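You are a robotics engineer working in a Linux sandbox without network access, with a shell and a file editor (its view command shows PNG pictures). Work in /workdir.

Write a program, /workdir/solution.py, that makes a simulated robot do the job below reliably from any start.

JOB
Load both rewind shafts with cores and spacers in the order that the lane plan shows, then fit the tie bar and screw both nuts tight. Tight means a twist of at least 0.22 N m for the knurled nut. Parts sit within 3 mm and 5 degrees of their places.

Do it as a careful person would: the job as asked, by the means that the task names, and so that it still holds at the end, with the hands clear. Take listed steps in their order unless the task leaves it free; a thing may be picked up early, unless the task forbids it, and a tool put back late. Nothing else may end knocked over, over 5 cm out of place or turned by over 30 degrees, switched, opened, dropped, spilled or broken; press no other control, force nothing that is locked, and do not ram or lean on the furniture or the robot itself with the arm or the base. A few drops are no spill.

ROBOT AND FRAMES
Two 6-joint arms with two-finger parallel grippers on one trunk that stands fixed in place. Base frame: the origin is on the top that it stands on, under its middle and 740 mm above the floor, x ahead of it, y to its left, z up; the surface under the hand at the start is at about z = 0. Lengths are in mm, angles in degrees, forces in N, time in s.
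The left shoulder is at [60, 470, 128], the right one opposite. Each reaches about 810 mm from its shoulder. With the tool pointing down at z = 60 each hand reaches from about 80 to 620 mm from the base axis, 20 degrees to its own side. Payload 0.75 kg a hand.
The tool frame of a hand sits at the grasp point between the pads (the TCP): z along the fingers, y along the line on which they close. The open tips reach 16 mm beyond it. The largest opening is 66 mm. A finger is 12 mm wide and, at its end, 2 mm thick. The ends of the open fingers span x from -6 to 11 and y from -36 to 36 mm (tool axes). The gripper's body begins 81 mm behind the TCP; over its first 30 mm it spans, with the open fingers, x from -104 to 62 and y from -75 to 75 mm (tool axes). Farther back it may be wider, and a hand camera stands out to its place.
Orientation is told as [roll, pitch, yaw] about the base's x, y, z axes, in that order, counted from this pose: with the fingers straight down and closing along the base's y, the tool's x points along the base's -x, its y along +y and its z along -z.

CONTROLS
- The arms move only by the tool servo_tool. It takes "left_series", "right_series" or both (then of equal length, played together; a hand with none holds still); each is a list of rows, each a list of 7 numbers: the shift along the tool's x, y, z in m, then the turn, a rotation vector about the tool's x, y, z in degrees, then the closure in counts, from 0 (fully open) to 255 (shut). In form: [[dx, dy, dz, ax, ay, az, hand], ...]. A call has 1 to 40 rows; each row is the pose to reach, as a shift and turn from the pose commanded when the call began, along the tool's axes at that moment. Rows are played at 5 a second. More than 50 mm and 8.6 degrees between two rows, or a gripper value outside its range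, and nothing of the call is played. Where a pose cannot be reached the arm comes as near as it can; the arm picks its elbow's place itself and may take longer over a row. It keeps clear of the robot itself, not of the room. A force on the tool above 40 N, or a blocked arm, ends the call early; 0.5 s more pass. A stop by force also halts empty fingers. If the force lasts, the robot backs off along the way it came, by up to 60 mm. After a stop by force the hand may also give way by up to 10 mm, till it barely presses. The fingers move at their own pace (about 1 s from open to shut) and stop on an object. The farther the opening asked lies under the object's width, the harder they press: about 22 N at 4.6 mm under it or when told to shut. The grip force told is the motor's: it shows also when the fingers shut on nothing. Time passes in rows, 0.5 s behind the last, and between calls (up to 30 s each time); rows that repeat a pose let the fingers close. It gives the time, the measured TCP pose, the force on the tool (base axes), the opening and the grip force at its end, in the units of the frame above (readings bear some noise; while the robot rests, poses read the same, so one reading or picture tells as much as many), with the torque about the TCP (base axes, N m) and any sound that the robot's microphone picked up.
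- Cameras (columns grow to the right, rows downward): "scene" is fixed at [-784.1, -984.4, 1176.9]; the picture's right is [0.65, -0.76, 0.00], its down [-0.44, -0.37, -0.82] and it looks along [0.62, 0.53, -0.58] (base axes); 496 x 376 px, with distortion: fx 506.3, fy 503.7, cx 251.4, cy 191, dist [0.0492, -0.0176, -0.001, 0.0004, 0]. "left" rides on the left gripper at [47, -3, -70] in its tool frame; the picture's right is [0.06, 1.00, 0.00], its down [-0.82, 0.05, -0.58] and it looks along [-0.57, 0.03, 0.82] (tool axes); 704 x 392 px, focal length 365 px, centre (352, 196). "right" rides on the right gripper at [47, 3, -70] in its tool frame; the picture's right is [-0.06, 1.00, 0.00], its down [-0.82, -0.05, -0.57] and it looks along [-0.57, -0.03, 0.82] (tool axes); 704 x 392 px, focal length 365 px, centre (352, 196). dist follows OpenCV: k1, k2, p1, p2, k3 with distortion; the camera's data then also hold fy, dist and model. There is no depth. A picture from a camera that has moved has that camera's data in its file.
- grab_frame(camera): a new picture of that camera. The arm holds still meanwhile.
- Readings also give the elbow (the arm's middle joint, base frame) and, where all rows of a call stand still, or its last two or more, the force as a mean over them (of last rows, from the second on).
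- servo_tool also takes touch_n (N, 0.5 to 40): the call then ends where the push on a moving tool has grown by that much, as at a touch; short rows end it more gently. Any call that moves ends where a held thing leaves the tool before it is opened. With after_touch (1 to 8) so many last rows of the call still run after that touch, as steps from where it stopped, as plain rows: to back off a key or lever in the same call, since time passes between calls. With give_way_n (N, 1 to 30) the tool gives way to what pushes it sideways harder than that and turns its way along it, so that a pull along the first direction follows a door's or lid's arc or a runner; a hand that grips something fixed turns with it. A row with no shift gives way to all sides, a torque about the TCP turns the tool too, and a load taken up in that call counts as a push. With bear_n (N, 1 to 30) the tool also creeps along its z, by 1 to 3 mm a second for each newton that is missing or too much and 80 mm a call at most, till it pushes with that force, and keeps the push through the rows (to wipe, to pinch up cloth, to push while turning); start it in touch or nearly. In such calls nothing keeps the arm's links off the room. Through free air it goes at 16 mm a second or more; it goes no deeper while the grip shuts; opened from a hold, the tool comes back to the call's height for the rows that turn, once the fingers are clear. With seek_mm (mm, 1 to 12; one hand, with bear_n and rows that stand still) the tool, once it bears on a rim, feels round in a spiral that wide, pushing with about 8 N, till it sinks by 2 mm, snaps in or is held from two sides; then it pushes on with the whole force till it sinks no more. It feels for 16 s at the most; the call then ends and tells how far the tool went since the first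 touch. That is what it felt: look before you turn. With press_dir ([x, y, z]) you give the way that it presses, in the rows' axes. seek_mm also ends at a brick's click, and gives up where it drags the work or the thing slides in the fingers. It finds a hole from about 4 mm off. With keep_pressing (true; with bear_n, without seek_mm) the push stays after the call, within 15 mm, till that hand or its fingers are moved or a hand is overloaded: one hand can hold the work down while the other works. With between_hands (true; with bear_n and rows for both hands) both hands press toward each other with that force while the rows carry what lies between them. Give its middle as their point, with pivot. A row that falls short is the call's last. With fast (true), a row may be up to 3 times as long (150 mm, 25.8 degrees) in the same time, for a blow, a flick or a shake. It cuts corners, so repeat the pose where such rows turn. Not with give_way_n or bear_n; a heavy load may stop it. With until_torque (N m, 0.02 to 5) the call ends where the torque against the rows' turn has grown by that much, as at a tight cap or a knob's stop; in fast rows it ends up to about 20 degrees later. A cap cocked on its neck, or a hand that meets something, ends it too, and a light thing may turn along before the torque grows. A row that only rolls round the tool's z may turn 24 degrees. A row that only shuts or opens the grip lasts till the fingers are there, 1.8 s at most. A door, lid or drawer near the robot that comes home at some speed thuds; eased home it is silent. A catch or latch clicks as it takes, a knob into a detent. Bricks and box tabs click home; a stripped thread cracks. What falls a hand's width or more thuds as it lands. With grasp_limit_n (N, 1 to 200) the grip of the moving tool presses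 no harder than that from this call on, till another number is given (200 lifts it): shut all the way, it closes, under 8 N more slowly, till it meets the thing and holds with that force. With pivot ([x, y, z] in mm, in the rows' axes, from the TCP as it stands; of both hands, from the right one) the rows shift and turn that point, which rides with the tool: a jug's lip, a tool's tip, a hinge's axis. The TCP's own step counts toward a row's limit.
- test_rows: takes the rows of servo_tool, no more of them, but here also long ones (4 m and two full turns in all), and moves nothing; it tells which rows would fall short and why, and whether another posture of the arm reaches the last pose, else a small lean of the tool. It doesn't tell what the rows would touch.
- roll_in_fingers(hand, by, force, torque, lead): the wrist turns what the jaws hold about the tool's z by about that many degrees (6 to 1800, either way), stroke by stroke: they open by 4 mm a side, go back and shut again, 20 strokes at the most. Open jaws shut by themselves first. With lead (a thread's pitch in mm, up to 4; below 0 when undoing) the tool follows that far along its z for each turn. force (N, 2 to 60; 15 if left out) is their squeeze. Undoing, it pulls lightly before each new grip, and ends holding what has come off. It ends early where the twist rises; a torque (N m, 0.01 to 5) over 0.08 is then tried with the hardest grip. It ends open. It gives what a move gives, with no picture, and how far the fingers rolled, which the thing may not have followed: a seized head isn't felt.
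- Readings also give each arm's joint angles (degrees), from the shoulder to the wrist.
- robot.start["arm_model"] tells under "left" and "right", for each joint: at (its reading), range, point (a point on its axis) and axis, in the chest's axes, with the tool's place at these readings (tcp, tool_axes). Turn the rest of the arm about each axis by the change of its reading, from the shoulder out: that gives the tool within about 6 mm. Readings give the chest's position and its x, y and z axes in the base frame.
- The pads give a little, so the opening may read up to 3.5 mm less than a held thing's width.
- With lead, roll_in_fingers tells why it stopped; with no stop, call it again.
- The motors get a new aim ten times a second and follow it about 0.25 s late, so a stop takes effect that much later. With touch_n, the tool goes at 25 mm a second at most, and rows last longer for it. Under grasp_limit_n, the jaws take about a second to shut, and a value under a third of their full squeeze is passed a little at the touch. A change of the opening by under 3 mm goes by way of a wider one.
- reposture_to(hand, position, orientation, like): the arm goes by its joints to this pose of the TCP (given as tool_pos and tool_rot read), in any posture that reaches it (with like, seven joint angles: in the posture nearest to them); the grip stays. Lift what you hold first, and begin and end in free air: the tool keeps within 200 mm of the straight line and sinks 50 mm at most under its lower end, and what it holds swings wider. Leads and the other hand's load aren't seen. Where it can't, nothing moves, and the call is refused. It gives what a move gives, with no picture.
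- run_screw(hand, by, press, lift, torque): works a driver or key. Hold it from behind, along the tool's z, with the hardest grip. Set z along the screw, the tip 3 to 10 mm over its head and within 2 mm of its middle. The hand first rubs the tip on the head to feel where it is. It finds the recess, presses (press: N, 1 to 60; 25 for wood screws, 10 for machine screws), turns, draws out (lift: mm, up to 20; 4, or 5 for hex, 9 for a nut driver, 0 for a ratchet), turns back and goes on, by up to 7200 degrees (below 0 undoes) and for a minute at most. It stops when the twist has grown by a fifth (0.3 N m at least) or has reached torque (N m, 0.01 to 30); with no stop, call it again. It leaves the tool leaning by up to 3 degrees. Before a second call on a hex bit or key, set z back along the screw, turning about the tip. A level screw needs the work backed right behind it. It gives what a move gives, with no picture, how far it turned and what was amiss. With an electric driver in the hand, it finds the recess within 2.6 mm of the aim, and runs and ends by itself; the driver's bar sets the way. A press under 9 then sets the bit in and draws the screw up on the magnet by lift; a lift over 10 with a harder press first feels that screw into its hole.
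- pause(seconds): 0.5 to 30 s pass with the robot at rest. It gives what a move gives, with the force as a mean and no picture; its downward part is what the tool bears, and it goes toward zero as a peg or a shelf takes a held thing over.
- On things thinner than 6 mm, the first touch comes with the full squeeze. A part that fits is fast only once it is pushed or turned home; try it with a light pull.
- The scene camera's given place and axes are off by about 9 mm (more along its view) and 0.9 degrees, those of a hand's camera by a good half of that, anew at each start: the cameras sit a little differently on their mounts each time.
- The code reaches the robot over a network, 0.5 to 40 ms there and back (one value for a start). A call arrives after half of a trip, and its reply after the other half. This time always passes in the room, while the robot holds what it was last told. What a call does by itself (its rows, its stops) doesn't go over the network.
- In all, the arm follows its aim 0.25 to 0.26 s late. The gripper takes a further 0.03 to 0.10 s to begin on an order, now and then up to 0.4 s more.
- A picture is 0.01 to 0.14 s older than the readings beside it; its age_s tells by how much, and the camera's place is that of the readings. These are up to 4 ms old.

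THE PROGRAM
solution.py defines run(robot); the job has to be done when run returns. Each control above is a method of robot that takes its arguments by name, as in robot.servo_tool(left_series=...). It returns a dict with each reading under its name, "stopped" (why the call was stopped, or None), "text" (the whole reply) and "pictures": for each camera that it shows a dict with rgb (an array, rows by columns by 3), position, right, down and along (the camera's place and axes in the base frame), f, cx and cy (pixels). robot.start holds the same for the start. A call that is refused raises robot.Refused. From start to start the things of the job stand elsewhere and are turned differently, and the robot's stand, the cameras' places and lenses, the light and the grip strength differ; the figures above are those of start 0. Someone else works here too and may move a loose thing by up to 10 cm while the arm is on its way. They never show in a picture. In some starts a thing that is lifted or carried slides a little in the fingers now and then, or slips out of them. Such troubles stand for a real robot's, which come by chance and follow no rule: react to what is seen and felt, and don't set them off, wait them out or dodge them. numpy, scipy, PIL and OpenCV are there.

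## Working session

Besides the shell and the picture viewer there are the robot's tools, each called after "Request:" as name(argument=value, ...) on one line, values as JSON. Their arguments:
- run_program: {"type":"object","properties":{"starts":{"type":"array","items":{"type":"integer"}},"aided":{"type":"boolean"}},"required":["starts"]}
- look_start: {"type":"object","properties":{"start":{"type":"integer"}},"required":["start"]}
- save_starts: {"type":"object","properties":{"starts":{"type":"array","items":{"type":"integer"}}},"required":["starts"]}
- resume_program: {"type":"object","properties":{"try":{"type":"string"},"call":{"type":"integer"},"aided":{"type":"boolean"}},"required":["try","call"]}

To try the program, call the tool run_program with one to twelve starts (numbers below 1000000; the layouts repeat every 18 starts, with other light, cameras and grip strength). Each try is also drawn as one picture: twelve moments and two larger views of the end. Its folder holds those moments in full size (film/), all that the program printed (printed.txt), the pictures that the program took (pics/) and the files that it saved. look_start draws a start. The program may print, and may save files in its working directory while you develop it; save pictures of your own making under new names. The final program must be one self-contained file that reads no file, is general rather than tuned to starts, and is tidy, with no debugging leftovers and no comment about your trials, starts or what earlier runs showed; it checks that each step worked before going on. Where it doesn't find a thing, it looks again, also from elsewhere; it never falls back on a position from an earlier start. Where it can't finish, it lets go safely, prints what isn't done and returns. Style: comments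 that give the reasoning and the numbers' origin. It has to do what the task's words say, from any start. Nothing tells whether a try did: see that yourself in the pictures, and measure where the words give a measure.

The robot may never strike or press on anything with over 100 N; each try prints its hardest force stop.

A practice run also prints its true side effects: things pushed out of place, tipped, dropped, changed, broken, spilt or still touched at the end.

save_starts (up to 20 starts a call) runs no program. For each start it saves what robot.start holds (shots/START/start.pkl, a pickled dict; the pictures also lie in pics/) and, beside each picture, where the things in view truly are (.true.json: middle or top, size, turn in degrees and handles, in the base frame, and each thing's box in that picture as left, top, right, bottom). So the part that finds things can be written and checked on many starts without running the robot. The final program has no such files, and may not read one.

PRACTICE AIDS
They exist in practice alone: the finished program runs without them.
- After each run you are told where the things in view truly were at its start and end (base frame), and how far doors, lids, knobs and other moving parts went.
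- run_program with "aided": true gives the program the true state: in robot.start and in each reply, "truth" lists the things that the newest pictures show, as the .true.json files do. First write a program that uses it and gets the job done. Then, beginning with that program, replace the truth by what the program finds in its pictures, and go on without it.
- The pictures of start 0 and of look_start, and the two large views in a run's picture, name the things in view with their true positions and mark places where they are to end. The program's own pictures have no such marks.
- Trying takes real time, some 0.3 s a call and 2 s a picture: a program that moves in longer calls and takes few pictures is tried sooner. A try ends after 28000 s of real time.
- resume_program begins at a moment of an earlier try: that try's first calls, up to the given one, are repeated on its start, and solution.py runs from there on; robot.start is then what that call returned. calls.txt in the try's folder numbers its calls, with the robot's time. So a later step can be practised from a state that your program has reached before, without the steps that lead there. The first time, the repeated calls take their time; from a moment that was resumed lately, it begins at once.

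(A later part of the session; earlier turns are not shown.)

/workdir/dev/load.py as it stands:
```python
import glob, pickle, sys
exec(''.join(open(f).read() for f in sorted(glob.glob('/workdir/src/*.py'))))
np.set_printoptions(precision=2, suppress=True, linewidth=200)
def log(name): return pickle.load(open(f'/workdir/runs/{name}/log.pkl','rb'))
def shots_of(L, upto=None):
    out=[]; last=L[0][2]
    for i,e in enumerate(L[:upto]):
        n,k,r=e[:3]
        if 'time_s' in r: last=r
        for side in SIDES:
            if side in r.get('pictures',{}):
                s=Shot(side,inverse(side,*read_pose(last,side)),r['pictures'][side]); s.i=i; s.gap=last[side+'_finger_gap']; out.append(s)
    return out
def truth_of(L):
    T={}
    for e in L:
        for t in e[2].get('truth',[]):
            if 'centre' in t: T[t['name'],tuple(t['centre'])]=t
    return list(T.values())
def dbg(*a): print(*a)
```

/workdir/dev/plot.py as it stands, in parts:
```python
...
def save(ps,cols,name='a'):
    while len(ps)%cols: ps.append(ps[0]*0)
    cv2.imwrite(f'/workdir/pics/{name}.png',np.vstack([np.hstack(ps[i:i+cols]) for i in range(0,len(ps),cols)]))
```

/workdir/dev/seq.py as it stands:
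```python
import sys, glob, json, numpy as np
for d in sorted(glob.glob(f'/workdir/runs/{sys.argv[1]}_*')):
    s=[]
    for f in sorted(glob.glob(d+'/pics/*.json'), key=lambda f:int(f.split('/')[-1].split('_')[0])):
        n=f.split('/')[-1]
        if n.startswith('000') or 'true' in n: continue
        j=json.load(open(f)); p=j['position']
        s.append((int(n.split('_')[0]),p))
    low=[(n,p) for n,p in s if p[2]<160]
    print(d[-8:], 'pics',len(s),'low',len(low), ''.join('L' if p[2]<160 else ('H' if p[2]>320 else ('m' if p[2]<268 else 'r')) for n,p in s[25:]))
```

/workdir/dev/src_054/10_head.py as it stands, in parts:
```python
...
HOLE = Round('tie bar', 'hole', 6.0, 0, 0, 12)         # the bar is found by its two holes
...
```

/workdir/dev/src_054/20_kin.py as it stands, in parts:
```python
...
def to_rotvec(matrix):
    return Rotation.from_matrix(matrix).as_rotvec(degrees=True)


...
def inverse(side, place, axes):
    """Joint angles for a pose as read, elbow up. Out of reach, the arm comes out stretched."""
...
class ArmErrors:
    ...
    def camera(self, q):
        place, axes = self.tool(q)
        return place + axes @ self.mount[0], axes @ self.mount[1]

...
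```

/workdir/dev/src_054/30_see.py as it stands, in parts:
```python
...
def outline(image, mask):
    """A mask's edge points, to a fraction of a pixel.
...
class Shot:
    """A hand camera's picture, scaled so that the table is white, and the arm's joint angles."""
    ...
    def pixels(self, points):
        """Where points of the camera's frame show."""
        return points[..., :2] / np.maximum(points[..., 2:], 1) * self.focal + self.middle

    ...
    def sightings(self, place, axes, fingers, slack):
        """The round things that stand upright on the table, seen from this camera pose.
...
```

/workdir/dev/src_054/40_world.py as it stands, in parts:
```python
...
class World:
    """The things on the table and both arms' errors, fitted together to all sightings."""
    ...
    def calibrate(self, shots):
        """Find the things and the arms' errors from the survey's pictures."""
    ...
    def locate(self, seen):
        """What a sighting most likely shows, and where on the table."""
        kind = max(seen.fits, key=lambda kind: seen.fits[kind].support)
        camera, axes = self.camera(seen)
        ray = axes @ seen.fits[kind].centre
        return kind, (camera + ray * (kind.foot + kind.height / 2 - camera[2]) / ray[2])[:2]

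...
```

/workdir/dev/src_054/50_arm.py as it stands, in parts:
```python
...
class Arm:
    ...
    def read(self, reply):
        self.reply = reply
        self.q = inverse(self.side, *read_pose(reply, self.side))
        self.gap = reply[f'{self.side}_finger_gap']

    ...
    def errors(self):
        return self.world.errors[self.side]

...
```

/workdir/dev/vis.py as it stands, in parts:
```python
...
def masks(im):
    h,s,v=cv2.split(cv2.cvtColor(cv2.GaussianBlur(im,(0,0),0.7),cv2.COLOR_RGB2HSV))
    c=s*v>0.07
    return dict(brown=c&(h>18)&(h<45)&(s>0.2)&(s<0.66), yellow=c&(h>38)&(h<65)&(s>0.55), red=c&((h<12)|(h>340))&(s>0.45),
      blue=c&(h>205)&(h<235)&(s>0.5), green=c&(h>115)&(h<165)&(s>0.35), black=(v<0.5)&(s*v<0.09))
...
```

Request:
run_program(starts=[400,401,402,403,404,405,406,407,408,409,410,411])

```text
start 400: the program ran to its end; ended at 1113 s after 646 calls; force stops 0; side effects: none; picture: runs/055_start400/film.png
truly, at the start (base frame, mm): narrow core middle [236.0, 249.0, 8.0], turned 151.0 degrees; narrow spacer middle [485.0, -108.0, 8.0], turned 130.0 degrees; medium spacer middle [188.0, -166.0, 11.0], turned 152.0 degrees; medium core middle [453.0, 308.0, 11.0], turned -9.0 degrees; narrow core middle [243.0, 63.0, 8.0], turned 59.0 degrees; narrow spacer middle [292.0, -203.0, 8.0], turned 12.0 degrees; wide spacer middle [366.0, -372.0, 15.0], turned -106.0 degrees; wide core middle [363.0, 367.0, 15.0], turned 90.0 degrees; medium core middle [249.0, -404.0, 11.0], turned 23.0 degrees; medium spacer middle [468.0, 217.0, 11.0], turned 100.0 degrees; tie bar middle [149.0, -41.0, 6.0], turned 15.0 degrees; knurled nut middle [472.0, 87.0, 9.0], turned -108.0 degrees; knurled nut middle [496.0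, -286.0, 9.0], turned -96.0 degrees; lane plan middle [661.0, -224.0, 133.0], turned -89.0 degrees; leaflet middle [641.0, 217.0, 133.0], turned -95.0 degrees
truly, at the end (base frame, mm): narrow spacer middle [364.0, -79.0, 64.0], turned 125.0 degrees; medium spacer middle [364.0, -78.0, 112.0], turned 133.0 degrees; medium core middle [364.0, 38.0, 112.0], turned -12.0 degrees; narrow core middle [364.0, 38.0, 27.0], turned 66.0 degrees; narrow spacer middle [364.0, -78.0, 27.0], turned 36.0 degrees; wide spacer middle [364.0, 38.0, 86.0], turned -66.0 degrees; wide core middle [364.0, -78.0, 86.0], turned 41.0 degrees; medium core middle [364.0, -78.0, 46.0], turned 55.0 degrees; medium spacer middle [364.0, 38.0, 46.0], turned 94.0 degrees; tie bar middle [363.0, -20.0, 129.0], turned 90.0 degrees; knurled nut middle [364.0, 38.0, 143.0], turned 174.0 degrees; knurled nut middle [364.0, -78.0, 144.0], turned 165.0 degrees

start 401: the program ran to its end; ended at 1166 s after 668 calls; force stops 0; side effects: none; picture: runs/055_start401/film.png
truly, at the start (base frame, mm): narrow core middle [72.0, -106.0, 8.0], turned 11.0 degrees; narrow spacer middle [249.0, -323.0, 8.0], turned -21.0 degrees; medium spacer middle [387.0, -297.0, 11.0], turned 81.0 degrees; medium core middle [423.0, 255.0, 11.0], turned 72.0 degrees; narrow core middle [176.0, -147.0, 8.0], turned -8.0 degrees; wide spacer middle [447.0, -376.0, 15.0], turned 169.0 degrees; wide core middle [268.0, 145.0, 15.0], turned 2.0 degrees; medium core middle [364.0, -455.0, 11.0], turned 110.0 degrees; medium spacer middle [490.0, 119.0, 11.0], turned -48.0 degrees; tie bar middle [499.0, -97.0, 6.0], turned 96.0 degrees; knurled nut middle [365.0, 139.0, 9.0], turned -7.0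 degrees; knurled nut middle [456.0, -251.0, 9.0], turned 88.0 degrees; lane plan middle [622.0, -398.0, 133.0], turned -85.0 degrees; leaflet middle [666.0, 110.0, 133.0], turned -89.0 degrees
truly, at the end (base frame, mm): narrow core middle [364.0, -62.0, 64.0], turned 5.0 degrees; narrow spacer middle [364.0, -178.0, 27.0], turned -18.0 degrees; medium spacer middle [364.0, -62.0, 46.0], turned 86.0 degrees; medium core middle [364.0, -62.0, 112.0], turned 42.0 degrees; narrow core middle [364.0, -62.0, 27.0], turned -19.0 degrees; narrow spacer middle [364.0, -178.0, 64.0], turned 71.0 degrees; wide spacer middle [364.0, -62.0, 86.0], turned 179.0 degrees; wide core middle [364.0, -178.0, 86.0], turned -29.0 degrees; medium core middle [364.0, -178.0, 46.0], turned 148.0 degrees; medium spacer middle [364.0, -178.0, 112.0], turned -102.0 degrees; tie bar middle [363.0, -121.0, 129.0], turned 90.0 degrees; knurled nut middle [364.0, -178.0, 143.0], turned -129.0 degrees; knurled nut middle [364.0, -62.0, 143.0], turned 103.0 degrees; lane plan middle [622.0, -398.0, 133.0], turned -85.0 degrees

start 402: the program ran to its end; ended at 1068 s after 594 calls; force stops 0; side effects: none; picture: runs/055_start402/film.png
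truly, at the start (base frame, mm): narrow core middle [435.0, 193.0, 8.0], turned -4.0 degrees; narrow spacer middle [345.0, -165.0, 8.0], turned -2.0 degrees; medium spacer middle [262.0, -212.0, 11.0], turned -150.0 degrees; medium core middle [403.0, 457.0, 11.0], turned 12.0 degrees; narrow core middle [471.0, 94.0, 8.0], turned 164.0 degrees; narrow spacer middle [416.0, -327.0, 8.0], turned 51.0 degrees; wide spacer middle [495.0, 0.0, 15.0], turned 103.0 degrees; wide core middle [210.0, 103.0, 15.0], turned -82.0 degrees; medium core middle [246.0, -319.0, 11.0], turned -172.0 degrees; medium spacer middle [171.0, 187.0, 11.0], turned -136.0 degrees; tie bar middle [185.0, -42.0, 6.0], turned 70.0 degrees; knurled nut middle [373.0, 312.0, 9.0], turned -115.0 degrees; knurled nut middle [484.0, -190.0, 9.0], turned 132.0 degrees; leaflet middle [661.0, 213.0, 133.0], turned -91.0 degrees
truly, at the end (base frame, mm): narrow core middle [364.0, 88.0, 64.0], turned 3.0 degrees; narrow spacer middle [364.0, -28.0, 27.0], turned 22.0 degrees; medium spacer middle [364.0, -28.0, 112.0], turned -135.0 degrees; medium core middle [364.0, -28.0, 46.0], turned -38.0 degrees; narrow spacer middle [364.0, -28.0, 64.0], turned 72.0 degrees; wide spacer middle [364.0, 88.0, 86.0], turned 108.0 degrees; wide core middle [364.0, -28.0, 86.0], turned -106.0 degrees; medium core middle [364.0, 88.0, 112.0], turned -113.0 degrees; medium spacer middle [364.0, 88.0, 46.0], turned -117.0 degrees; tie bar middle [363.0, 30.0, 129.0], turned 90.0 degrees; knurled nut middle [364.0, 88.0, 143.0], turned 137.0 degrees; knurled nut middle [364.0, -28.0, 143.0], turned 18.0 degrees

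start 403: the program ran to its end; ended at 1103 s after 643 calls; force stops 0; side effects: none; picture: runs/055_start403/film.png
truly, at the start (base frame, mm): narrow core middle [269.0, 84.0, 8.0], turned -53.0 degrees; narrow spacer middle [401.0, -337.0, 8.0], turned 109.0 degrees; medium spacer middle [180.0, 86.0, 11.0], turned 138.0 degrees; medium core middle [493.0, 343.0, 11.0], turned -145.0 degrees; narrow core middle [310.0, 259.0, 8.0], turned -56.0 degrees; narrow spacer middle [356.0, -215.0, 8.0], turned 125.0 degrees; wide spacer middle [132.0, -296.0, 15.0], turned -59.0 degrees; wide core middle [445.0, 161.0, 15.0], turned 63.0 degrees; medium core middle [222.0, -386.0, 11.0], turned -80.0 degrees; medium spacer middle [497.0, 52.0, 11.0], turned -111.0 degrees; tie bar middle [185.0, -77.0, 6.0], turned 117.0 degrees; knurled nut middle [215.0, 257.0, 9.0], turned 79.0 degrees; knurled nut middle [456.0, -254.0, 9.0], turned 122.0 degrees; leaflet middle [663.0, 159.0, 133.0], turned -92.0 degrees; lane plan middle [667.0, -258.0, 133.0], turned -90.0 degrees
truly, at the end (base frame, mm): narrow spacer middle [364.0, -78.0, 27.0], turned 131.0 degrees; medium spacer middle [364.0, 38.0, 46.0], turned 156.0 degrees; medium core middle [364.0, 38.0, 112.0], turned -155.0 degrees; narrow spacer middle [364.0, -78.0, 64.0], turned 129.0 degrees; wide spacer middle [364.0, 38.0, 86.0], turned -89.0 degrees; medium core middle [364.0, -78.0, 46.0], turned -53.0 degrees; tie bar middle [363.0, -21.0, 129.0], turned 90.0 degrees; knurled nut middle [364.0, 38.0, 143.0], turned -9.0 degrees; knurled nut middle [364.0, -78.0, 144.0], turned 25.0 degrees

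start 404: the program ran to its end; ended at 1186 s after 674 calls; force stops 0; side effects: none; picture: runs/055_start404/film.png
truly, at the start (base frame, mm): narrow core middle [214.0, 268.0, 8.0], turned 73.0 degrees; narrow spacer middle [371.0, -277.0, 8.0], turned -28.0 degrees; medium spacer middle [310.0, -84.0, 11.0], turned 162.0 degrees; medium core middle [84.0, 166.0, 11.0], turned -38.0 degrees; narrow core middle [470.0, 360.0, 8.0], turned 2.0 degrees; narrow spacer middle [221.0, -240.0, 8.0], turned 26.0 degrees; wide spacer middle [333.0, -172.0, 15.0], turned 27.0 degrees; wide core middle [478.0, 474.0, 15.0], turned -142.0 degrees; medium core middle [515.0, -66.0, 11.0], turned 167.0 degrees; medium spacer middle [394.0, 297.0, 11.0], turned 9.0 degrees; tie bar middle [201.0, 49.0, 6.0], turned -72.0 degrees; knurled nut middle [476.0, 83.0, 9.0], turned 141.0 degrees; knurled nut middle [465.0, -146.0, 9.0], turned 130.0 degrees; leaflet middle [663.0, 280.0, 133.0], turned -88.0 degrees; lane plan middle [663.0, -160.0, 133.0], turned -90.0 degrees
truly, at the end (base frame, mm): narrow core middle [364.0, 138.0, 64.0], turned 56.0 degrees; narrow spacer middle [364.0, 22.0, 27.0], turned 1.0 degrees; medium spacer middle [364.0, 22.0, 112.0], turned 160.0 degrees; medium core middle [364.0, 138.0, 112.0], turned -3.0 degrees; narrow core middle [364.0, 138.0, 27.0], turned -6.0 degrees; narrow spacer middle [364.0, 22.0, 64.0], turned 31.0 degrees; wide spacer middle [364.0, 138.0, 86.0], turned 102.0 degrees; wide core middle [364.0, 22.0, 86.0], turned -175.0 degrees; medium core middle [364.0, 22.0, 46.0], turned -170.0 degrees; medium spacer middle [364.0, 137.0, 46.0], turned -10.0 degrees; tie bar middle [363.0, 81.0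, 129.0], turned -90.0 degrees; knurled nut middle [364.0, 138.0, 143.0], turned 55.0 degrees; knurled nut middle [364.0, 22.0, 143.0], turned 51.0 degrees

start 405: the program ran to its end; ended at 1109 s after 645 calls; force stops 0; side effects: none; picture: runs/055_start405/film.png
truly, at the start (base frame, mm): narrow core middle [512.0, 122.0, 8.0], turned -80.0 degrees; narrow spacer middle [308.0, -443.0, 8.0], turned 99.0 degrees; medium spacer middle [278.0, 187.0, 11.0], turned -137.0 degrees; medium core middle [79.0, 177.0, 11.0], turned -51.0 degrees; narrow core middle [481.0, 44.0, 8.0], turned -67.0 degrees; narrow spacer middle [313.0, -350.0, 8.0], turned 108.0 degrees; wide spacer middle [172.0, -230.0, 15.0], turned -135.0 degrees; wide core middle [312.0, 307.0, 15.0], turned -71.0 degrees; medium core middle [183.0, -147.0, 11.0], turned -175.0 degrees; medium spacer middle [392.0, 301.0, 11.0], turned -174.0 degrees; tie bar middle [458.0, -173.0, 6.0], turned -87.0 degrees; knurled nut middle [474.0, 206.0, 9.0], turned 6.0 degrees; knurled nut middle [376.0, -206.0, 9.0], turned 97.0 degrees; leaflet middle [671.0, 231.0, 133.0], turned -90.0 degrees
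truly, at the end (base frame, mm): narrow core middle [364.0, 38.0, 27.0], turned -93.0 degrees; narrow spacer middle [364.0, -78.0, 64.0], turned 145.0 degrees; medium spacer middle [364.0, 38.0, 46.0], turned -143.0 degrees; medium core middle [364.0, 38.0, 112.0], turned -7.0 degrees; narrow core middle [364.0, 38.0, 64.0], turned -106.0 degrees; narrow spacer middle [364.0, -78.0, 27.0], turned 133.0 degrees; wide spacer middle [364.0, 38.0, 86.0], turned -140.0 degrees; wide core middle [364.0, -78.0, 86.0], turned -135.0 degrees; medium core middle [364.0, -78.0, 46.0], turned 168.0 degrees; medium spacer middle [364.0, -78.0, 112.0], turned 152.0 degrees; tie bar middle [363.0, -20.0, 129.0], turned -90.0 degrees; knurled nut middle [364.0, 38.0, 143.0], turned -86.0 degrees; knurled nut middle [364.0, -78.0, 144.0], turned 7.0 degrees; lane plan middle [613.0, -331.0, 133.0], turned -85.0 degrees

start 406: the program ran to its end; ended at 1111 s after 628 calls; force stops 0; side effects: none; picture: runs/055_start406/film.png
truly, at the start (base frame, mm): narrow core middle [168.0, 303.0, 8.0], turned -165.0 degrees; narrow spacer middle [75.0, -98.0, 8.0], turned -53.0 degrees; medium spacer middle [450.0, 17.0, 11.0], turned -42.0 degrees; medium core middle [425.0, 355.0, 11.0], turned 31.0 degrees; narrow core middle [248.0, 197.0, 8.0], turned 3.0 degrees; narrow spacer middle [204.0, -162.0, 8.0], turned 110.0 degrees; wide spacer middle [202.0, -28.0, 15.0], turned 68.0 degrees; wide core middle [256.0, 279.0, 15.0], turned 99.0 degrees; medium core middle [452.0, -126.0, 11.0], turned 167.0 degrees; medium spacer middle [418.0, 153.0, 11.0], turned -130.0 degrees; tie bar middle [102.0, 92.0, 6.0], turned -100.0 degrees; knurled nut middle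 [196.0, 77.0, 9.0], turned 165.0 degrees; knurled nut middle [345.0, -175.0, 9.0], turned -70.0 degrees; leaflet middle [615.0, 202.0, 133.0], turned -92.0 degrees
truly, at the end (base frame, mm): narrow core middle [314.0, 88.0, 27.0], turned -167.0 degrees; narrow spacer middle [314.0, -28.0, 64.0], turned 21.0 degrees; medium spacer middle [314.0, -28.0, 112.0], turned -61.0 degrees; medium core middle [314.0, 88.0, 112.0], turned 21.0 degrees; narrow core middle [314.0, 88.0, 64.0], turned -15.0 degrees; narrow spacer middle [314.0, -28.0, 27.0], turned 111.0 degrees; wide spacer middle [314.0, 88.0, 86.0], turned 47.0 degrees; wide core middle [314.0, -28.0, 86.0], turned 74.0 degrees; medium core middle [314.0, -28.0, 46.0], turned 177.0 degrees; medium spacer middle [314.0, 88.0, 46.0], turned -155.0 degrees; tie bar middle [313.0, 30.0, 129.0], turned -90.0 degrees; knurled nut middle [314.0, 88.0, 143.0], turned 141.0 degrees; knurled nut middle [314.0, -28.0, 143.0], turned -177.0 degrees

start 407: the program ran to its end; ended at 1173 s after 677 calls; force stops 0; side effects: none; picture: runs/055_start407/film.png
truly, at the start (base frame, mm): narrow core middle [233.0, 125.0, 8.0], turned -104.0 degrees; narrow spacer middle [502.0, -164.0, 8.0], turned -52.0 degrees; medium spacer middle [362.0, -187.0, 11.0], turned 8.0 degrees; medium core middle [512.0, 147.0, 11.0], turned -56.0 degrees; narrow core middle [515.0, 288.0, 8.0], turned 44.0 degrees; narrow spacer middle [435.0, -281.0, 8.0], turned 98.0 degrees; wide spacer middle [252.0, -281.0, 15.0], turned 84.0 degrees; wide core middle [394.0, 152.0, 15.0], turned 147.0 degrees; medium core middle [332.0, -258.0, 11.0], turned 179.0 degrees; medium spacer middle [414.0, 285.0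, 11.0], turned 68.0 degrees; tie bar middle [189.0, -93.0, 6.0], turned -115.0 degrees; knurled nut middle [455.0, 8.0, 9.0], turned -44.0 degrees; knurled nut middle [380.0, -385.0, 9.0], turned 33.0 degrees; lane plan middle [666.0, -268.0, 133.0], turned -89.0 degrees
truly, at the end (base frame, mm): narrow core middle [364.0, 38.0, 27.0], turned -95.0 degrees; narrow spacer middle [364.0, -78.0, 27.0], turned -54.0 degrees; medium spacer middle [364.0, -78.0, 112.0], turned 2.0 degrees; medium core middle [364.0, 38.0, 112.0], turned -65.0 degrees; narrow core middle [364.0, 38.0, 64.0], turned 45.0 degrees; narrow spacer middle [364.0, -78.0, 64.0], turned 97.0 degrees; wide spacer middle [364.0, 38.0, 86.0], turned 95.0 degrees; wide core middle [364.0, -78.0, 86.0], turned 90.0 degrees; medium core middle [364.0, -78.0, 46.0], turned -179.0 degrees; medium spacer middle [364.0, 38.0, 46.0], turned 62.0 degrees; tie bar middle [363.0, -20.0, 129.0], turned -90.0 degrees; knurled nut middle [364.0, -78.0, 144.0], turned 157.0 degrees; knurled nut middle [364.0, 38.0, 143.0], turned 12.0 degrees

start 408: the program ran to its end; ended at 1110 s after 644 calls; force stops 0; side effects: none; picture: runs/055_start408/film.png
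truly, at the start (base frame, mm): narrow core middle [184.0, -11.0, 8.0], turned 62.0 degrees; narrow spacer middle [213.0, -479.0, 8.0], turned -95.0 degrees; medium spacer middle [124.0, -310.0, 11.0], turned -75.0 degrees; narrow core middle [378.0, 117.0, 8.0], turned -69.0 degrees; narrow spacer middle [442.0, -301.0, 8.0], turned -161.0 degrees; wide spacer middle [477.0, -149.0, 15.0], turned -109.0 degrees; wide core middle [318.0, 290.0, 15.0], turned 58.0 degrees; medium core middle [268.0, -255.0, 11.0], turned 177.0 degrees; medium spacer middle [495.0, 26.0, 11.0], turned 76.0 degrees; tie bar middle [129.0, -171.0, 6.0], turned -122.0 degrees; knurled nut middle [285.0, 21.0, 9.0], turned 17.0 degrees; knurled nut middle [475.0, -384.0, 9.0], turned 136.0 degrees; leaflet middle [667.0, 76.0, 133.0], turned -90.0 degrees
truly, at the end (base frame, mm): narrow core middle [364.0, -62.0, 27.0], turned 34.0 degrees; narrow spacer middle [364.0, -178.0, 64.0], turned -35.0 degrees; medium spacer middle [364.0, -62.0, 46.0], turned -88.0 degrees; medium core middle [364.0, -62.0, 112.0], turned 140.0 degrees; narrow core middle [364.0, -62.0, 64.0], turned -76.0 degrees; narrow spacer middle [364.0, -178.0, 27.0], turned -170.0 degrees; wide spacer middle [364.0, -62.0, 86.0], turned -105.0 degrees; wide core middle [364.0, -178.0, 86.0], turned -5.0 degrees; medium core middle [364.0, -178.0, 46.0], turned -153.0 degrees; medium spacer middle [364.0, -178.0, 112.0], turned 70.0 degrees; tie bar middle [363.0, -121.0, 129.0], turned -90.0 degrees; knurled nut middle [364.0, -62.0, 143.0], turned -122.0 degrees; knurled nut middle [364.0, -178.0, 143.0], turned 14.0 degrees; lane plan middle [652.0, -432.0, 133.0], turned -90.0 degrees

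start 409: the program ran to its end; ended at 1179 s after 667 calls; force stops 0; side effects: none; picture: runs/055_start409/film.png
truly, at the start (base frame, mm): narrow core middle [446.0, -36.0, 8.0], turned -126.0 degrees; narrow spacer middle [214.0, -166.0, 8.0], turned 124.0 degrees; medium spacer middle [361.0, -370.0, 11.0], turned -123.0 degrees; medium core middle [215.0, 291.0, 11.0], turned -13.0 degrees; narrow core middle [293.0, 278.0, 8.0], turned 106.0 degrees; narrow spacer middle [59.0, -203.0, 8.0], turned -175.0 degrees; wide spacer middle [369.0, -237.0, 15.0], turned 96.0 degrees; wide core middle [434.0, 103.0, 15.0], turned 159.0 degrees; medium core middle [445.0, -190.0, 11.0], turned -31.0 degrees; medium spacer middle [422.0, 262.0, 11.0], turned 161.0 degrees; tie bar middle [137.0, 55.0, 6.0], turned -119.0 degrees; knurled nut middle [99.0, 338.0, 9.0], turned 107.0 degrees; knurled nut middle [355.0, -149.0, 9.0], turned 37.0 degrees; leaflet middle [609.0, 255.0, 133.0], turned -93.0 degrees; lane plan middle [602.0, -186.0, 133.0], turned -90.0 degrees
truly, at the end (base frame, mm): narrow core middle [314.0, 88.0, 64.0], turned -110.0 degrees; narrow spacer middle [314.0, -28.0, 27.0], turned 126.0 degrees; medium spacer middle [314.0, -28.0, 112.0], turned -70.0 degrees; medium core middle [314.0, 88.0, 112.0], turned -22.0 degrees; narrow core middle [314.0, 88.0, 27.0], turned 74.0 degrees; narrow spacer middle [314.0, -28.0, 64.0], turned 160.0 degrees; wide spacer middle [314.0, 88.0, 86.0], turned 122.0 degrees; wide core middle [314.0, -28.0, 86.0], turned 134.0 degrees; medium core middle [314.0, -28.0, 46.0], turned -11.0 degrees; medium spacer middle [314.0, 88.0, 46.0], turned 145.0 degrees; tie bar middle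 [313.0, 30.0, 129.0], turned -90.0 degrees; knurled nut middle [314.0, -28.0, 143.0], turned -80.0 degrees; knurled nut middle [314.0, 88.0, 143.0], turned 90.0 degrees

start 410: the program ran to its end; ended at 1056 s after 613 calls; force stops 0; side effects: none; picture: runs/055_start410/film.png
truly, at the start (base frame, mm): narrow core middle [139.0, 140.0, 8.0], turned 90.0 degrees; narrow spacer middle [434.0, -315.0, 8.0], turned -49.0 degrees; medium spacer middle [118.0, -136.0, 11.0], turned 88.0 degrees; medium core middle [278.0, 218.0, 11.0], turned -12.0 degrees; narrow core middle [356.0, 226.0, 8.0], turned 82.0 degrees; narrow spacer middle [327.0, -342.0, 8.0], turned 160.0 degrees; wide spacer middle [485.0, 34.0, 15.0], turned 119.0 degrees; wide core middle [164.0, 288.0, 15.0], turned 84.0 degrees; medium core middle [101.0, 37.0, 11.0], turned -65.0 degrees; medium spacer middle [464.0, -92.0, 11.0], turned 163.0 degrees; tie bar middle [246.0, 10.0, 6.0], turned 83.0 degrees; knurled nut middle [377.0, 312.0, 9.0], turned -134.0 degrees; knurled nut middle [362.0, -165.0, 9.0], turned 13.0 degrees; leaflet middle [651.0, 235.0, 133.0], turned -94.0 degrees; lane plan middle [637.0, -262.0, 133.0], turned -95.0 degrees
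truly, at the end (base frame, mm): narrow core middle [364.0, 88.0, 64.0], turned 125.0 degrees; narrow spacer middle [364.0, -28.0, 64.0], turned -29.0 degrees; medium spacer middle [364.0, 88.0, 46.0], turned 117.0 degrees; medium core middle [364.0, -28.0, 46.0], turned -13.0 degrees; narrow core middle [364.0, 88.0, 27.0], turned 58.0 degrees; narrow spacer middle [364.0, -28.0, 27.0], turned -168.0 degrees; wide spacer middle [364.0, 88.0, 86.0], turned 125.0 degrees; wide core middle [364.0, -28.0, 86.0], turned 86.0 degrees; medium core middle [364.0, 88.0, 112.0], turned -124.0 degrees; medium spacer middle [364.0, -28.0, 112.0], turned -141.0 degrees; tie bar middle [363.0, 31.0, 129.0], turned 90.0 degrees; knurled nut middle [364.0, 88.0, 143.0], turned 110.0 degrees; knurled nut middle [364.0, -28.0, 144.0], turned -82.0 degrees

start 411: the program ran to its end; ended at 1086 s after 619 calls; force stops 0; side effects: none; picture: runs/055_start411/film.png
truly, at the start (base frame, mm): narrow core middle [154.0, 125.0, 8.0], turned 28.0 degrees; narrow spacer middle [153.0, -223.0, 8.0], turned 131.0 degrees; medium spacer middle [447.0, -435.0, 11.0], turned 179.0 degrees; medium core middle [274.0, 106.0, 11.0], turned -21.0 degrees; narrow core middle [309.0, 284.0, 8.0], turned -30.0 degrees; narrow spacer middle [276.0, -484.0, 8.0], turned -47.0 degrees; wide spacer middle [423.0, -313.0, 15.0], turned -34.0 degrees; wide core middle [424.0, -151.0, 15.0], turned 156.0 degrees; medium core middle [229.0, -347.0, 11.0], turned 100.0 degrees; medium spacer middle [137.0, 249.0, 11.0], turned -164.0 degrees; tie bar middle [159.0, -68.0, 6.0], turned -57.0 degrees; knurled nut middle [239.0, 226.0, 9.0], turned -165.0 degrees; knurled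 nut middle [309.0, -322.0, 9.0], turned -67.0 degrees; lane plan middle [613.0, -297.0, 133.0], turned -90.0 degrees; leaflet middle [576.0, 250.0, 133.0], turned -84.0 degrees
truly, at the end (base frame, mm): narrow core middle [314.0, -12.0, 27.0], turned 37.0 degrees; narrow spacer middle [314.0, -128.0, 27.0], turned 117.0 degrees; medium spacer middle [314.0, -12.0, 46.0], turned -159.0 degrees; medium core middle [314.0, -12.0, 112.0], turned -41.0 degrees; narrow core middle [314.0, -12.0, 64.0], turned -55.0 degrees; narrow spacer middle [314.0, -128.0, 64.0], turned 9.0 degrees; wide spacer middle [314.0, -12.0, 86.0], turned -11.0 degrees; wide core middle [314.0, -128.0, 86.0], turned 171.0 degrees; medium core middle [314.0, -128.0, 46.0], turned 113.0 degrees; medium spacer middle [314.0, -128.0, 112.0], turned 162.0 degrees; tie bar middle [313.0, -70.0, 129.0], turned -90.0 degrees; knurled nut middle [314.0, -128.0, 143.0], turned 39.0 degrees; knurled nut middle [314.0, -12.0, 143.0], turned -130.0 degrees
```

```bash
cd /workdir; md5sum solution.py dev/final_055.py; wc -c runs/055_*/printed.txt; cat runs/055_*/printed.txt | sort | uniq -c; python3 dev/seq.py 055 | cut -c1-220
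```

```text
962e50844e83933f7165d319f8feac2a  solution.py
962e50844e83933f7165d319f8feac2a  dev/final_055.py
0 runs/055_start400/printed.txt
0 runs/055_start401/printed.txt
0 runs/055_start402/printed.txt
0 runs/055_start403/printed.txt
0 runs/055_start404/printed.txt
0 runs/055_start405/printed.txt
0 runs/055_start406/printed.txt
0 runs/055_start407/printed.txt
0 runs/055_start408/printed.txt
0 runs/055_start409/printed.txt
0 runs/055_start410/printed.txt
0 runs/055_start411/printed.txt
0 total
start400 pics 121 low 14 LrmmrLrmmrLrmmrLrmmmmmmrLrmmrLrmmrLmmmrLHHHHHHHHHmrHHrHHHHHHHmrHHHHHHLmmmmrLrmmrLrmmrLrmmmLrmLrm
start401 pics 125 low 20 LrmmmmmmrLrmmrLrmmrLrmmrLHHHHHHmrHHrHHHHHHHmrHHHHHHLrmmrLrmmrLrmmrLmmmrLmmmrLLLHLrmmrLrmmmLrmLLLHLrm
start402 pics 106 low 20 LLrmmrLrmmrLrmmrLrmmmmLLHLmmmrLrmmrLrmmmrLmmmrLrmmrLmmmmLLHLrmmrLrmmrLrmmmLrmmLrm
start403 pics 95 low 15 LrmmmrLHLrmmrLrHLrmmrLrmmrLrmmmrLrmmrLmmmmrLmmmrLrmmrLmmmrLrmmmLrmmLrm
start404 pics 107 low 20 LLrmmrLmmmrLrmmrLmmmmmmrLrmmrLmmmmrLLLHLrmmrLrmmrLrmmmmmrLmmmmrLrmmmLrmmLLLHLrmmmm
start405 pics 100 low 16 LmmmrLrmmrLrmmrLrmmrLrmmmmmrLrmmrLmmmrLmmmmmLLHLrmmrLrmmmrLmmmmrLrmmmLrmLrm
start406 pics 136 low 14 LrmmrLrmmrLrmmrLrmmrLLrmmrLrmmrLrmmrLrmmrLrmmrLmmmrHHHHmrHHrHHHHHHHmrHHHHHHHHHHmrHHrHHHHHHHmrHHHHHHLrmmmLrmmLrm
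start407 pics 105 low 22 LrmmmmmrLrmmrLrmmrLrmmrLrmmrLrmmrLmmmrLmmmmLLHLrmmrLrmmrLrmmrLrmmmLLLHLrmLLLHLrm
start408 pics 108 low 17 LrmmmmmmrLrmmrLrmmrLrmmmmmrLmmmmmmmrLrmmrLrmmrLLLHLrmmrLmmmmmmmrLmmmrLrmmmLrmLHLrmm
start409 pics 130 low 20 LrmmmmmmrLrmmrLrmmrLrmmmmmrLmmmrLrmmrLmmmmrLrmmrLrmmrLrmmrLrHHHHHHmrHHHHHHHHHHmrHHHHHHLrmmmLLLHLrmLLLHLrm
start410 pics 90 low 14 LLrmmrLrmmrLmmmrLmmmrLrmmrLrmmmrLmmmrLrmmrLrmmrLrmmrLrmmmLrmmLrmm
start411 pics 100 low 20 LrmmrLrmmrLrmmmrLrmmrLrmmrLrmmrLrmmrLrmmrLrmmmmmmrLLLHLrmmrLrmmmLrmLLLLHLrm
```

View /workdir/runs/055_start403/film.png

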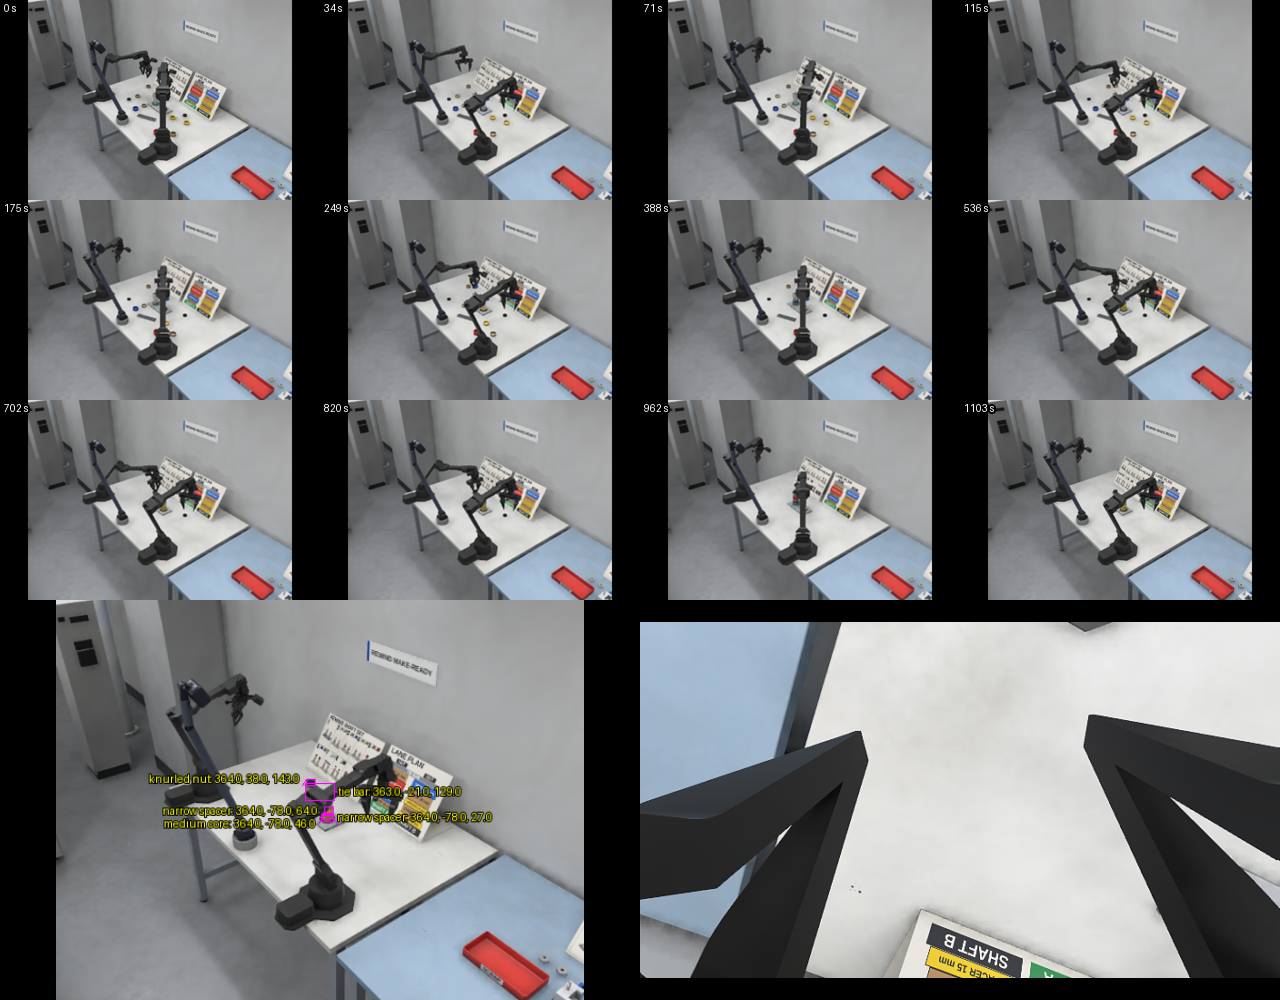

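```bash
cd /workdir; cat dev/seq.py; cat > dev/lastring.py <<'E'
import sys, glob, json
from PIL import Image, ImageDraw
ds=sorted(glob.glob(f'/workdir/runs/{sys.argv[1]}_*'))
W=Image.new('RGB',(360*4,330*((len(ds)+3)//4)))
for i,d in enumerate(ds):
    fs=sorted(glob.glob(d+'/pics/*.png'), key=lambda f:int(f.split('/')[-1].split('_')[0]))[28:]
    P=[json.load(open(f[:-3]+'json'))['position'] for f in fs]
    ks=[k for k,p in enumerate(P) if 268<p[2]<292 and P[k-1][2]<240 and P[k-1][2]>150]
    k=ks[9] if len(ks)>9 else ks[-1]
    im=Image.open(fs[k]).convert('RGB').crop((172,0,532,330)); ImageDraw.Draw(im).text((3,3),d[-3:]+' '+fs[k].split('/')[-1]+f' {len(ks)}',fill=(255,0,255))
    W.paste(im,((i%4)*360,(i//4)*330))
W.save('/tmp/a.png')
E
python3 dev/lastring.py 055
```

```text
import sys, glob, json, numpy as np
for d in sorted(glob.glob(f'/workdir/runs/{sys.argv[1]}_*')):
    s=[]
    for f in sorted(glob.glob(d+'/pics/*.json'), key=lambda f:int(f.split('/')[-1].split('_')[0])):
        n=f.split('/')[-1]
        if n.startswith('000') or 'true' in n: continue
        j=json.load(open(f)); p=j['position']
        s.append((int(n.split('_')[0]),p))
    low=[(n,p) for n,p in s if p[2]<160]
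    print(d[-8:], 'pics',len(s),'low',len(low), ''.join('L' if p[2]<160 else ('H' if p[2]>320 else ('m' if p[2]<268 else 'r')) for n,p in s[25:]))
```

View /tmp/a.png

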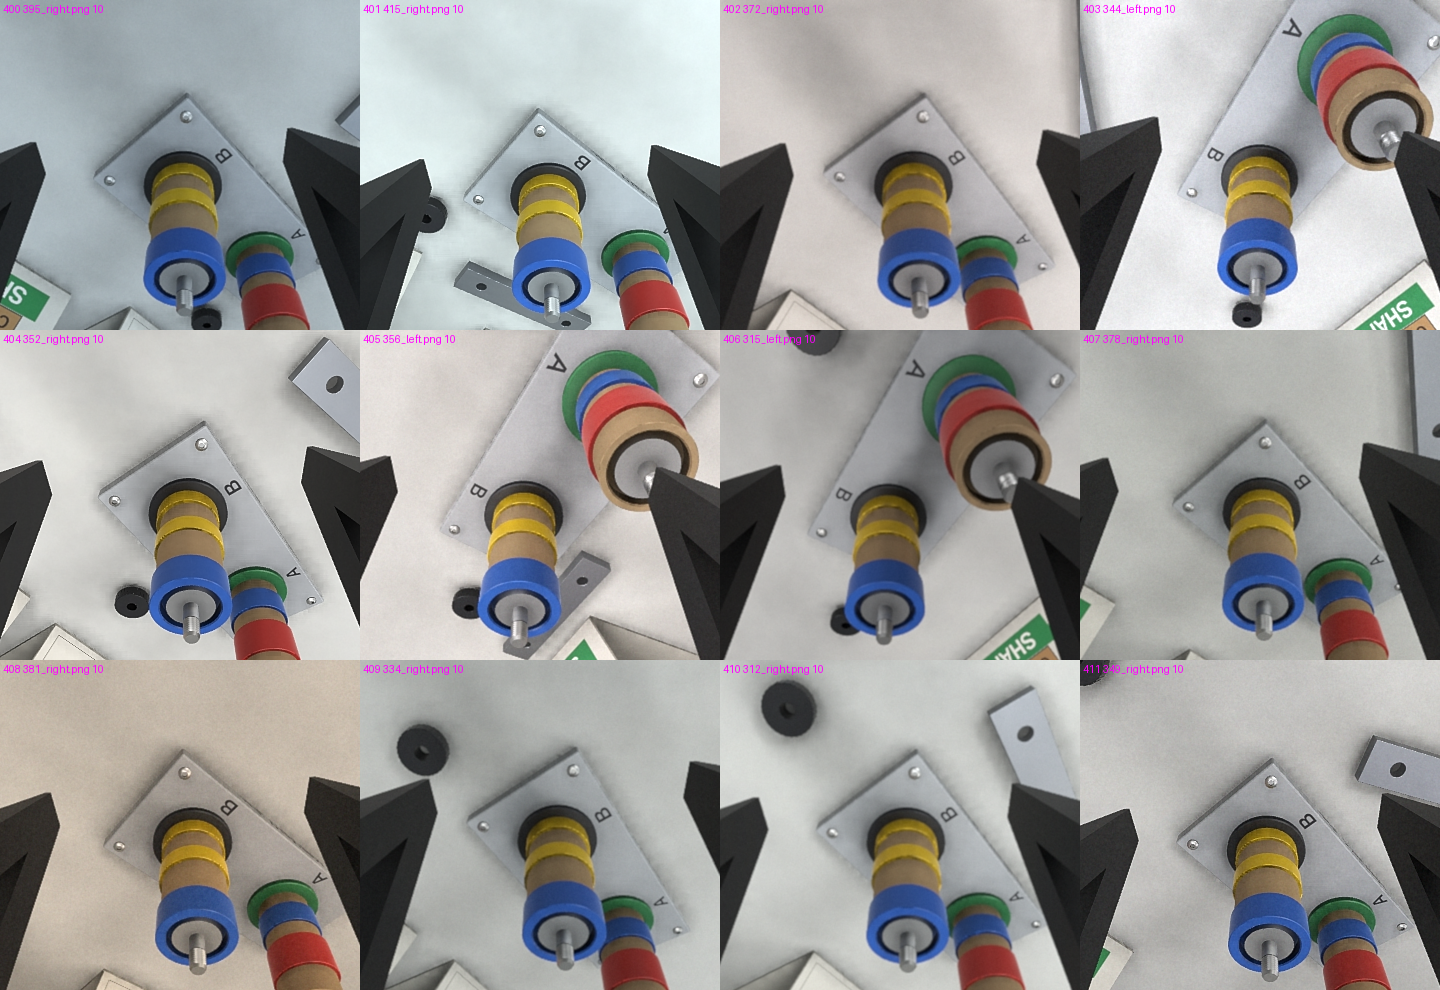

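```bash
cd /workdir; cat > dev/replay.py <<'E'
exec(open('/workdir/dev/load.py').read())
import json
from PIL import Image
def dbg(*a): pass
def pic(f):
    j=json.load(open(f[:-3]+'json')); j={k:(np.array(v) if isinstance(v,list) else v) for k,v in j.items()}; j['rgb']=np.array(Image.open(f).convert('RGB')); return j
def load_run(name, ref='054_start306'):
    w=World(log(ref)[0][2])
    fs=sorted(glob.glob(f'/workdir/runs/{name}/pics/*.png'), key=lambda f:int(f.split('/')[-1].split('_')[0]))[3:]
    shots=[]
    for f in fs:
        p=pic(f); side=f.split('_')[-1][:-4]; cp,ca=w.errors[side].given_mount
        view=np.column_stack([p[n] for n in ('right','down','along')]); axes=view@ca.T
        s=Shot(side,inverse(side,p['position']-axes@cp,axes),p); s.i=int(f.split('/')[-1].split('_')[0]); shots.append(s)
    return w,shots
E
cat runs/055_start406/pics/005_left.json; python3 - <<'E'
exec(open('/workdir/dev/replay.py').read())
for r in ('054_start306','054_start307','054_start308'):
    w=World(log(r)[0][2]); print(w.errors['left'].given_mount[0], to_rotvec(w.errors['left'].given_mount[1]))
w,shots=load_run('055_start406')
w.calibrate(shots[:24])
print([(t.kind.name,t.place.round().tolist(),len(t.sightings)) for t in w.things])
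for s in shots:
    if w.camera(s)[0][2]>260:
        h=[w.locate(o)[1].round().tolist() for o in w.sightings(s) if HOLE in o.fits]
        if h: print(s.i,s.side,h)
E
```

```text
{"position": [378.0, 383.1, 372.9], "right": [0.5511, -0.8344, -0.0082], "down": [-0.6785, -0.4538, 0.5777], "along": [-0.4858, -0.3128, -0.8162], "f": 365.2, "cx": 352.0, "cy": 196.0, "age_s": 0.024}[ 46.86  -2.07 -69.38] [-28.02 -26.33  83.64]
[ 47.19  -2.49 -69.7 ] [-28.06 -26.43  83.6 ]
[ 46.69  -2.87 -69.61] [-28.05 -26.44  83.58]
[('core 30 mm', [259.0, 277.0], 8), ('core 15 mm', [250.0, 194.0], 9), ('core 15 mm', [171.0, 301.0], 8), ('spacer 15 mm', [74.0, -99.0], 6), ('spacer 22 mm', [420.0, 148.0], 11), ('spacer 22 mm', [450.0, 12.0], 12), ('nut', [197.0, 75.0], 12), ('core 22 mm', [451.0, -131.0], 12), ('spacer 15 mm', [202.0, -164.0], 13), ('spacer 30 mm', [201.0, -30.0], 11), ('collar B', [314.0, -32.0], 12), ('nut', [344.0, -179.0], 9), ('collar A', [315.0, 84.0], 3), ('core 22 mm', [429.0, 350.0], 7)]
18 left [[92.0, 33.0]]
28 left [[577.0, 5.0]]
51 right [[113.0, 149.0]]
93 left [[92.0, 34.0]]
118 right [[92.0, 34.0]]
143 left [[92.0, 34.0]]
169 right [[92.0, 34.0]]
197 left [[92.0, 34.0]]
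222 right [[92.0, 34.0]]
248 left [[92.0, 34.0]]
296 left [[92.0, 34.0]]
328 left [[113.0, 148.0]]
336 left [[579.0, 4.0]]
374 left [[113.0, 147.0], [92.0, 33.0]]
380 left [[312.0, 55.0], [92.0, 33.0]]
```

```bash
cd /workdir; python3 - <<'E'
exec(open('/workdir/dev/replay.py').read())
w,shots=load_run('055_start406')
w.calibrate(shots[:24])
tiles=[]
for s in shots:
    cam,ax=w.camera(s)
    if cam[2]<255 or s.i>425 or 70<s.i<320: continue
    for p in ([92,34,12],[113,148,12]):
        px=s.pixels((np.array(p)-cam)@ax)
        if (px>12).all() and px[0]<690 and px[1]<380:
            x,y=px.round().astype(int)
            if w.fingers[s.side][y,x]: continue
            c=s.image[y-12:y+12,x-12:x+12]; m=s.masks['hole'][y-12:y+12,x-12:x+12]
            e=outline(s.image,s.masks['hole']&~w.fingers[s.side]); n=(norm(e.points-px,axis=1)<12).sum()
            ok=any(HOLE in o.fits and norm(w.locate(o)[1]-p[:2])<5 for o in w.sightings(s))
            print(s.i,p[:2],round(norm(p-cam)),'min',c.max(2)[6:18,6:18].min().round(2),'area',m.sum(),'edge',n,ok)
            t=cv2.resize(np.hstack([np.clip(c*220,0,255),np.dstack([m*255]*3)]).astype(np.uint8),None,fx=4,fy=4,interpolation=cv2.INTER_NEAREST)
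            cv2.putText(t,f'{s.i} {int(ok)}',(100,12),0,0.45,(255,0,255)); tiles.append(t)
while len(tiles)%6: tiles.append(tiles[0]*0)
Image.fromarray(np.vstack([np.hstack(tiles[i:i+6]) for i in range(0,len(tiles),6)])).save('/tmp/a.png')
E
```

```text
5 [92, 34] 585 min 0.17 area 21 edge 0 False
5 [113, 148] 514 min 0.21 area 15 edge 0 False
8 [92, 34] 522 min 0.19 area 21 edge 0 False
10 [113, 148] 440 min 0.27 area 45 edge 19 False
13 [92, 34] 468 min 0.23 area 27 edge 0 False
13 [113, 148] 410 min 0.28 area 14 edge 0 False
18 [92, 34] 383 min 0.22 area 103 edge 31 True
30 [113, 148] 436 min 0.3 area 32 edge 13 False
37 [92, 34] 623 min 0.18 area 14 edge 0 False
39 [92, 34] 544 min 0.25 area 12 edge 0 False
39 [113, 148] 594 min 0.26 area 7 edge 0 False
44 [92, 34] 506 min 0.24 area 24 edge 0 False
49 [113, 148] 456 min 0.17 area 30 edge 17 False
51 [113, 148] 468 min 0.27 area 76 edge 27 True
320 [92, 34] 524 min 0.18 area 21 edge 0 False
320 [113, 148] 483 min 0.19 area 21 edge 0 False
322 [113, 148] 444 min 0.28 area 38 edge 15 False
324 [92, 34] 471 min 0.28 area 23 edge 0 False
324 [113, 148] 413 min 0.3 area 12 edge 0 False
328 [113, 148] 361 min 0.27 area 151 edge 40 True
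346 [92, 34] 542 min 0.21 area 12 edge 0 False
346 [113, 148] 591 min 0.26 area 8 edge 0 False
348 [113, 148] 592 min 0.19 area 29 edge 0 False
350 [92, 34] 505 min 0.23 area 25 edge 0 False
352 [113, 148] 448 min 0.17 area 51 edge 25 False
354 [113, 148] 455 min 0.2 area 25 edge 0 False
356 [92, 34] 418 min 0.32 area 28 edge 9 False
356 [113, 148] 472 min 0.29 area 53 edge 24 False
370 [92, 34] 589 min 0.15 area 22 edge 0 False
370 [113, 148] 516 min 0.19 area 19 edge 0 False
372 [92, 34] 521 min 0.18 area 30 edge 16 False
374 [92, 34] 489 min 0.23 area 55 edge 24 True
374 [113, 148] 437 min 0.3 area 51 edge 17 True
376 [92, 34] 468 min 0.24 area 28 edge 16 False
376 [113, 148] 411 min 0.29 area 12 edge 0 False
380 [92, 34] 378 min 0.25 area 136 edge 36 True
389 [113, 148] 441 min 0.32 area 36 edge 13 False
391 [113, 148] 437 min 0.33 area 20 edge 0 False
396 [92, 34] 623 min 0.17 area 10 edge 0 False
396 [113, 148] 697 min 0.24 area 5 edge 0 False
398 [92, 34] 539 min 0.19 area 18 edge 0 False
398 [113, 148] 590 min 0.18 area 9 edge 0 False
400 [113, 148] 589 min 0.14 area 239 edge 0 False
402 [92, 34] 503 min 0.24 area 27 edge 0 False
402 [113, 148] 582 min 0.22 area 18 edge 0 False
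```

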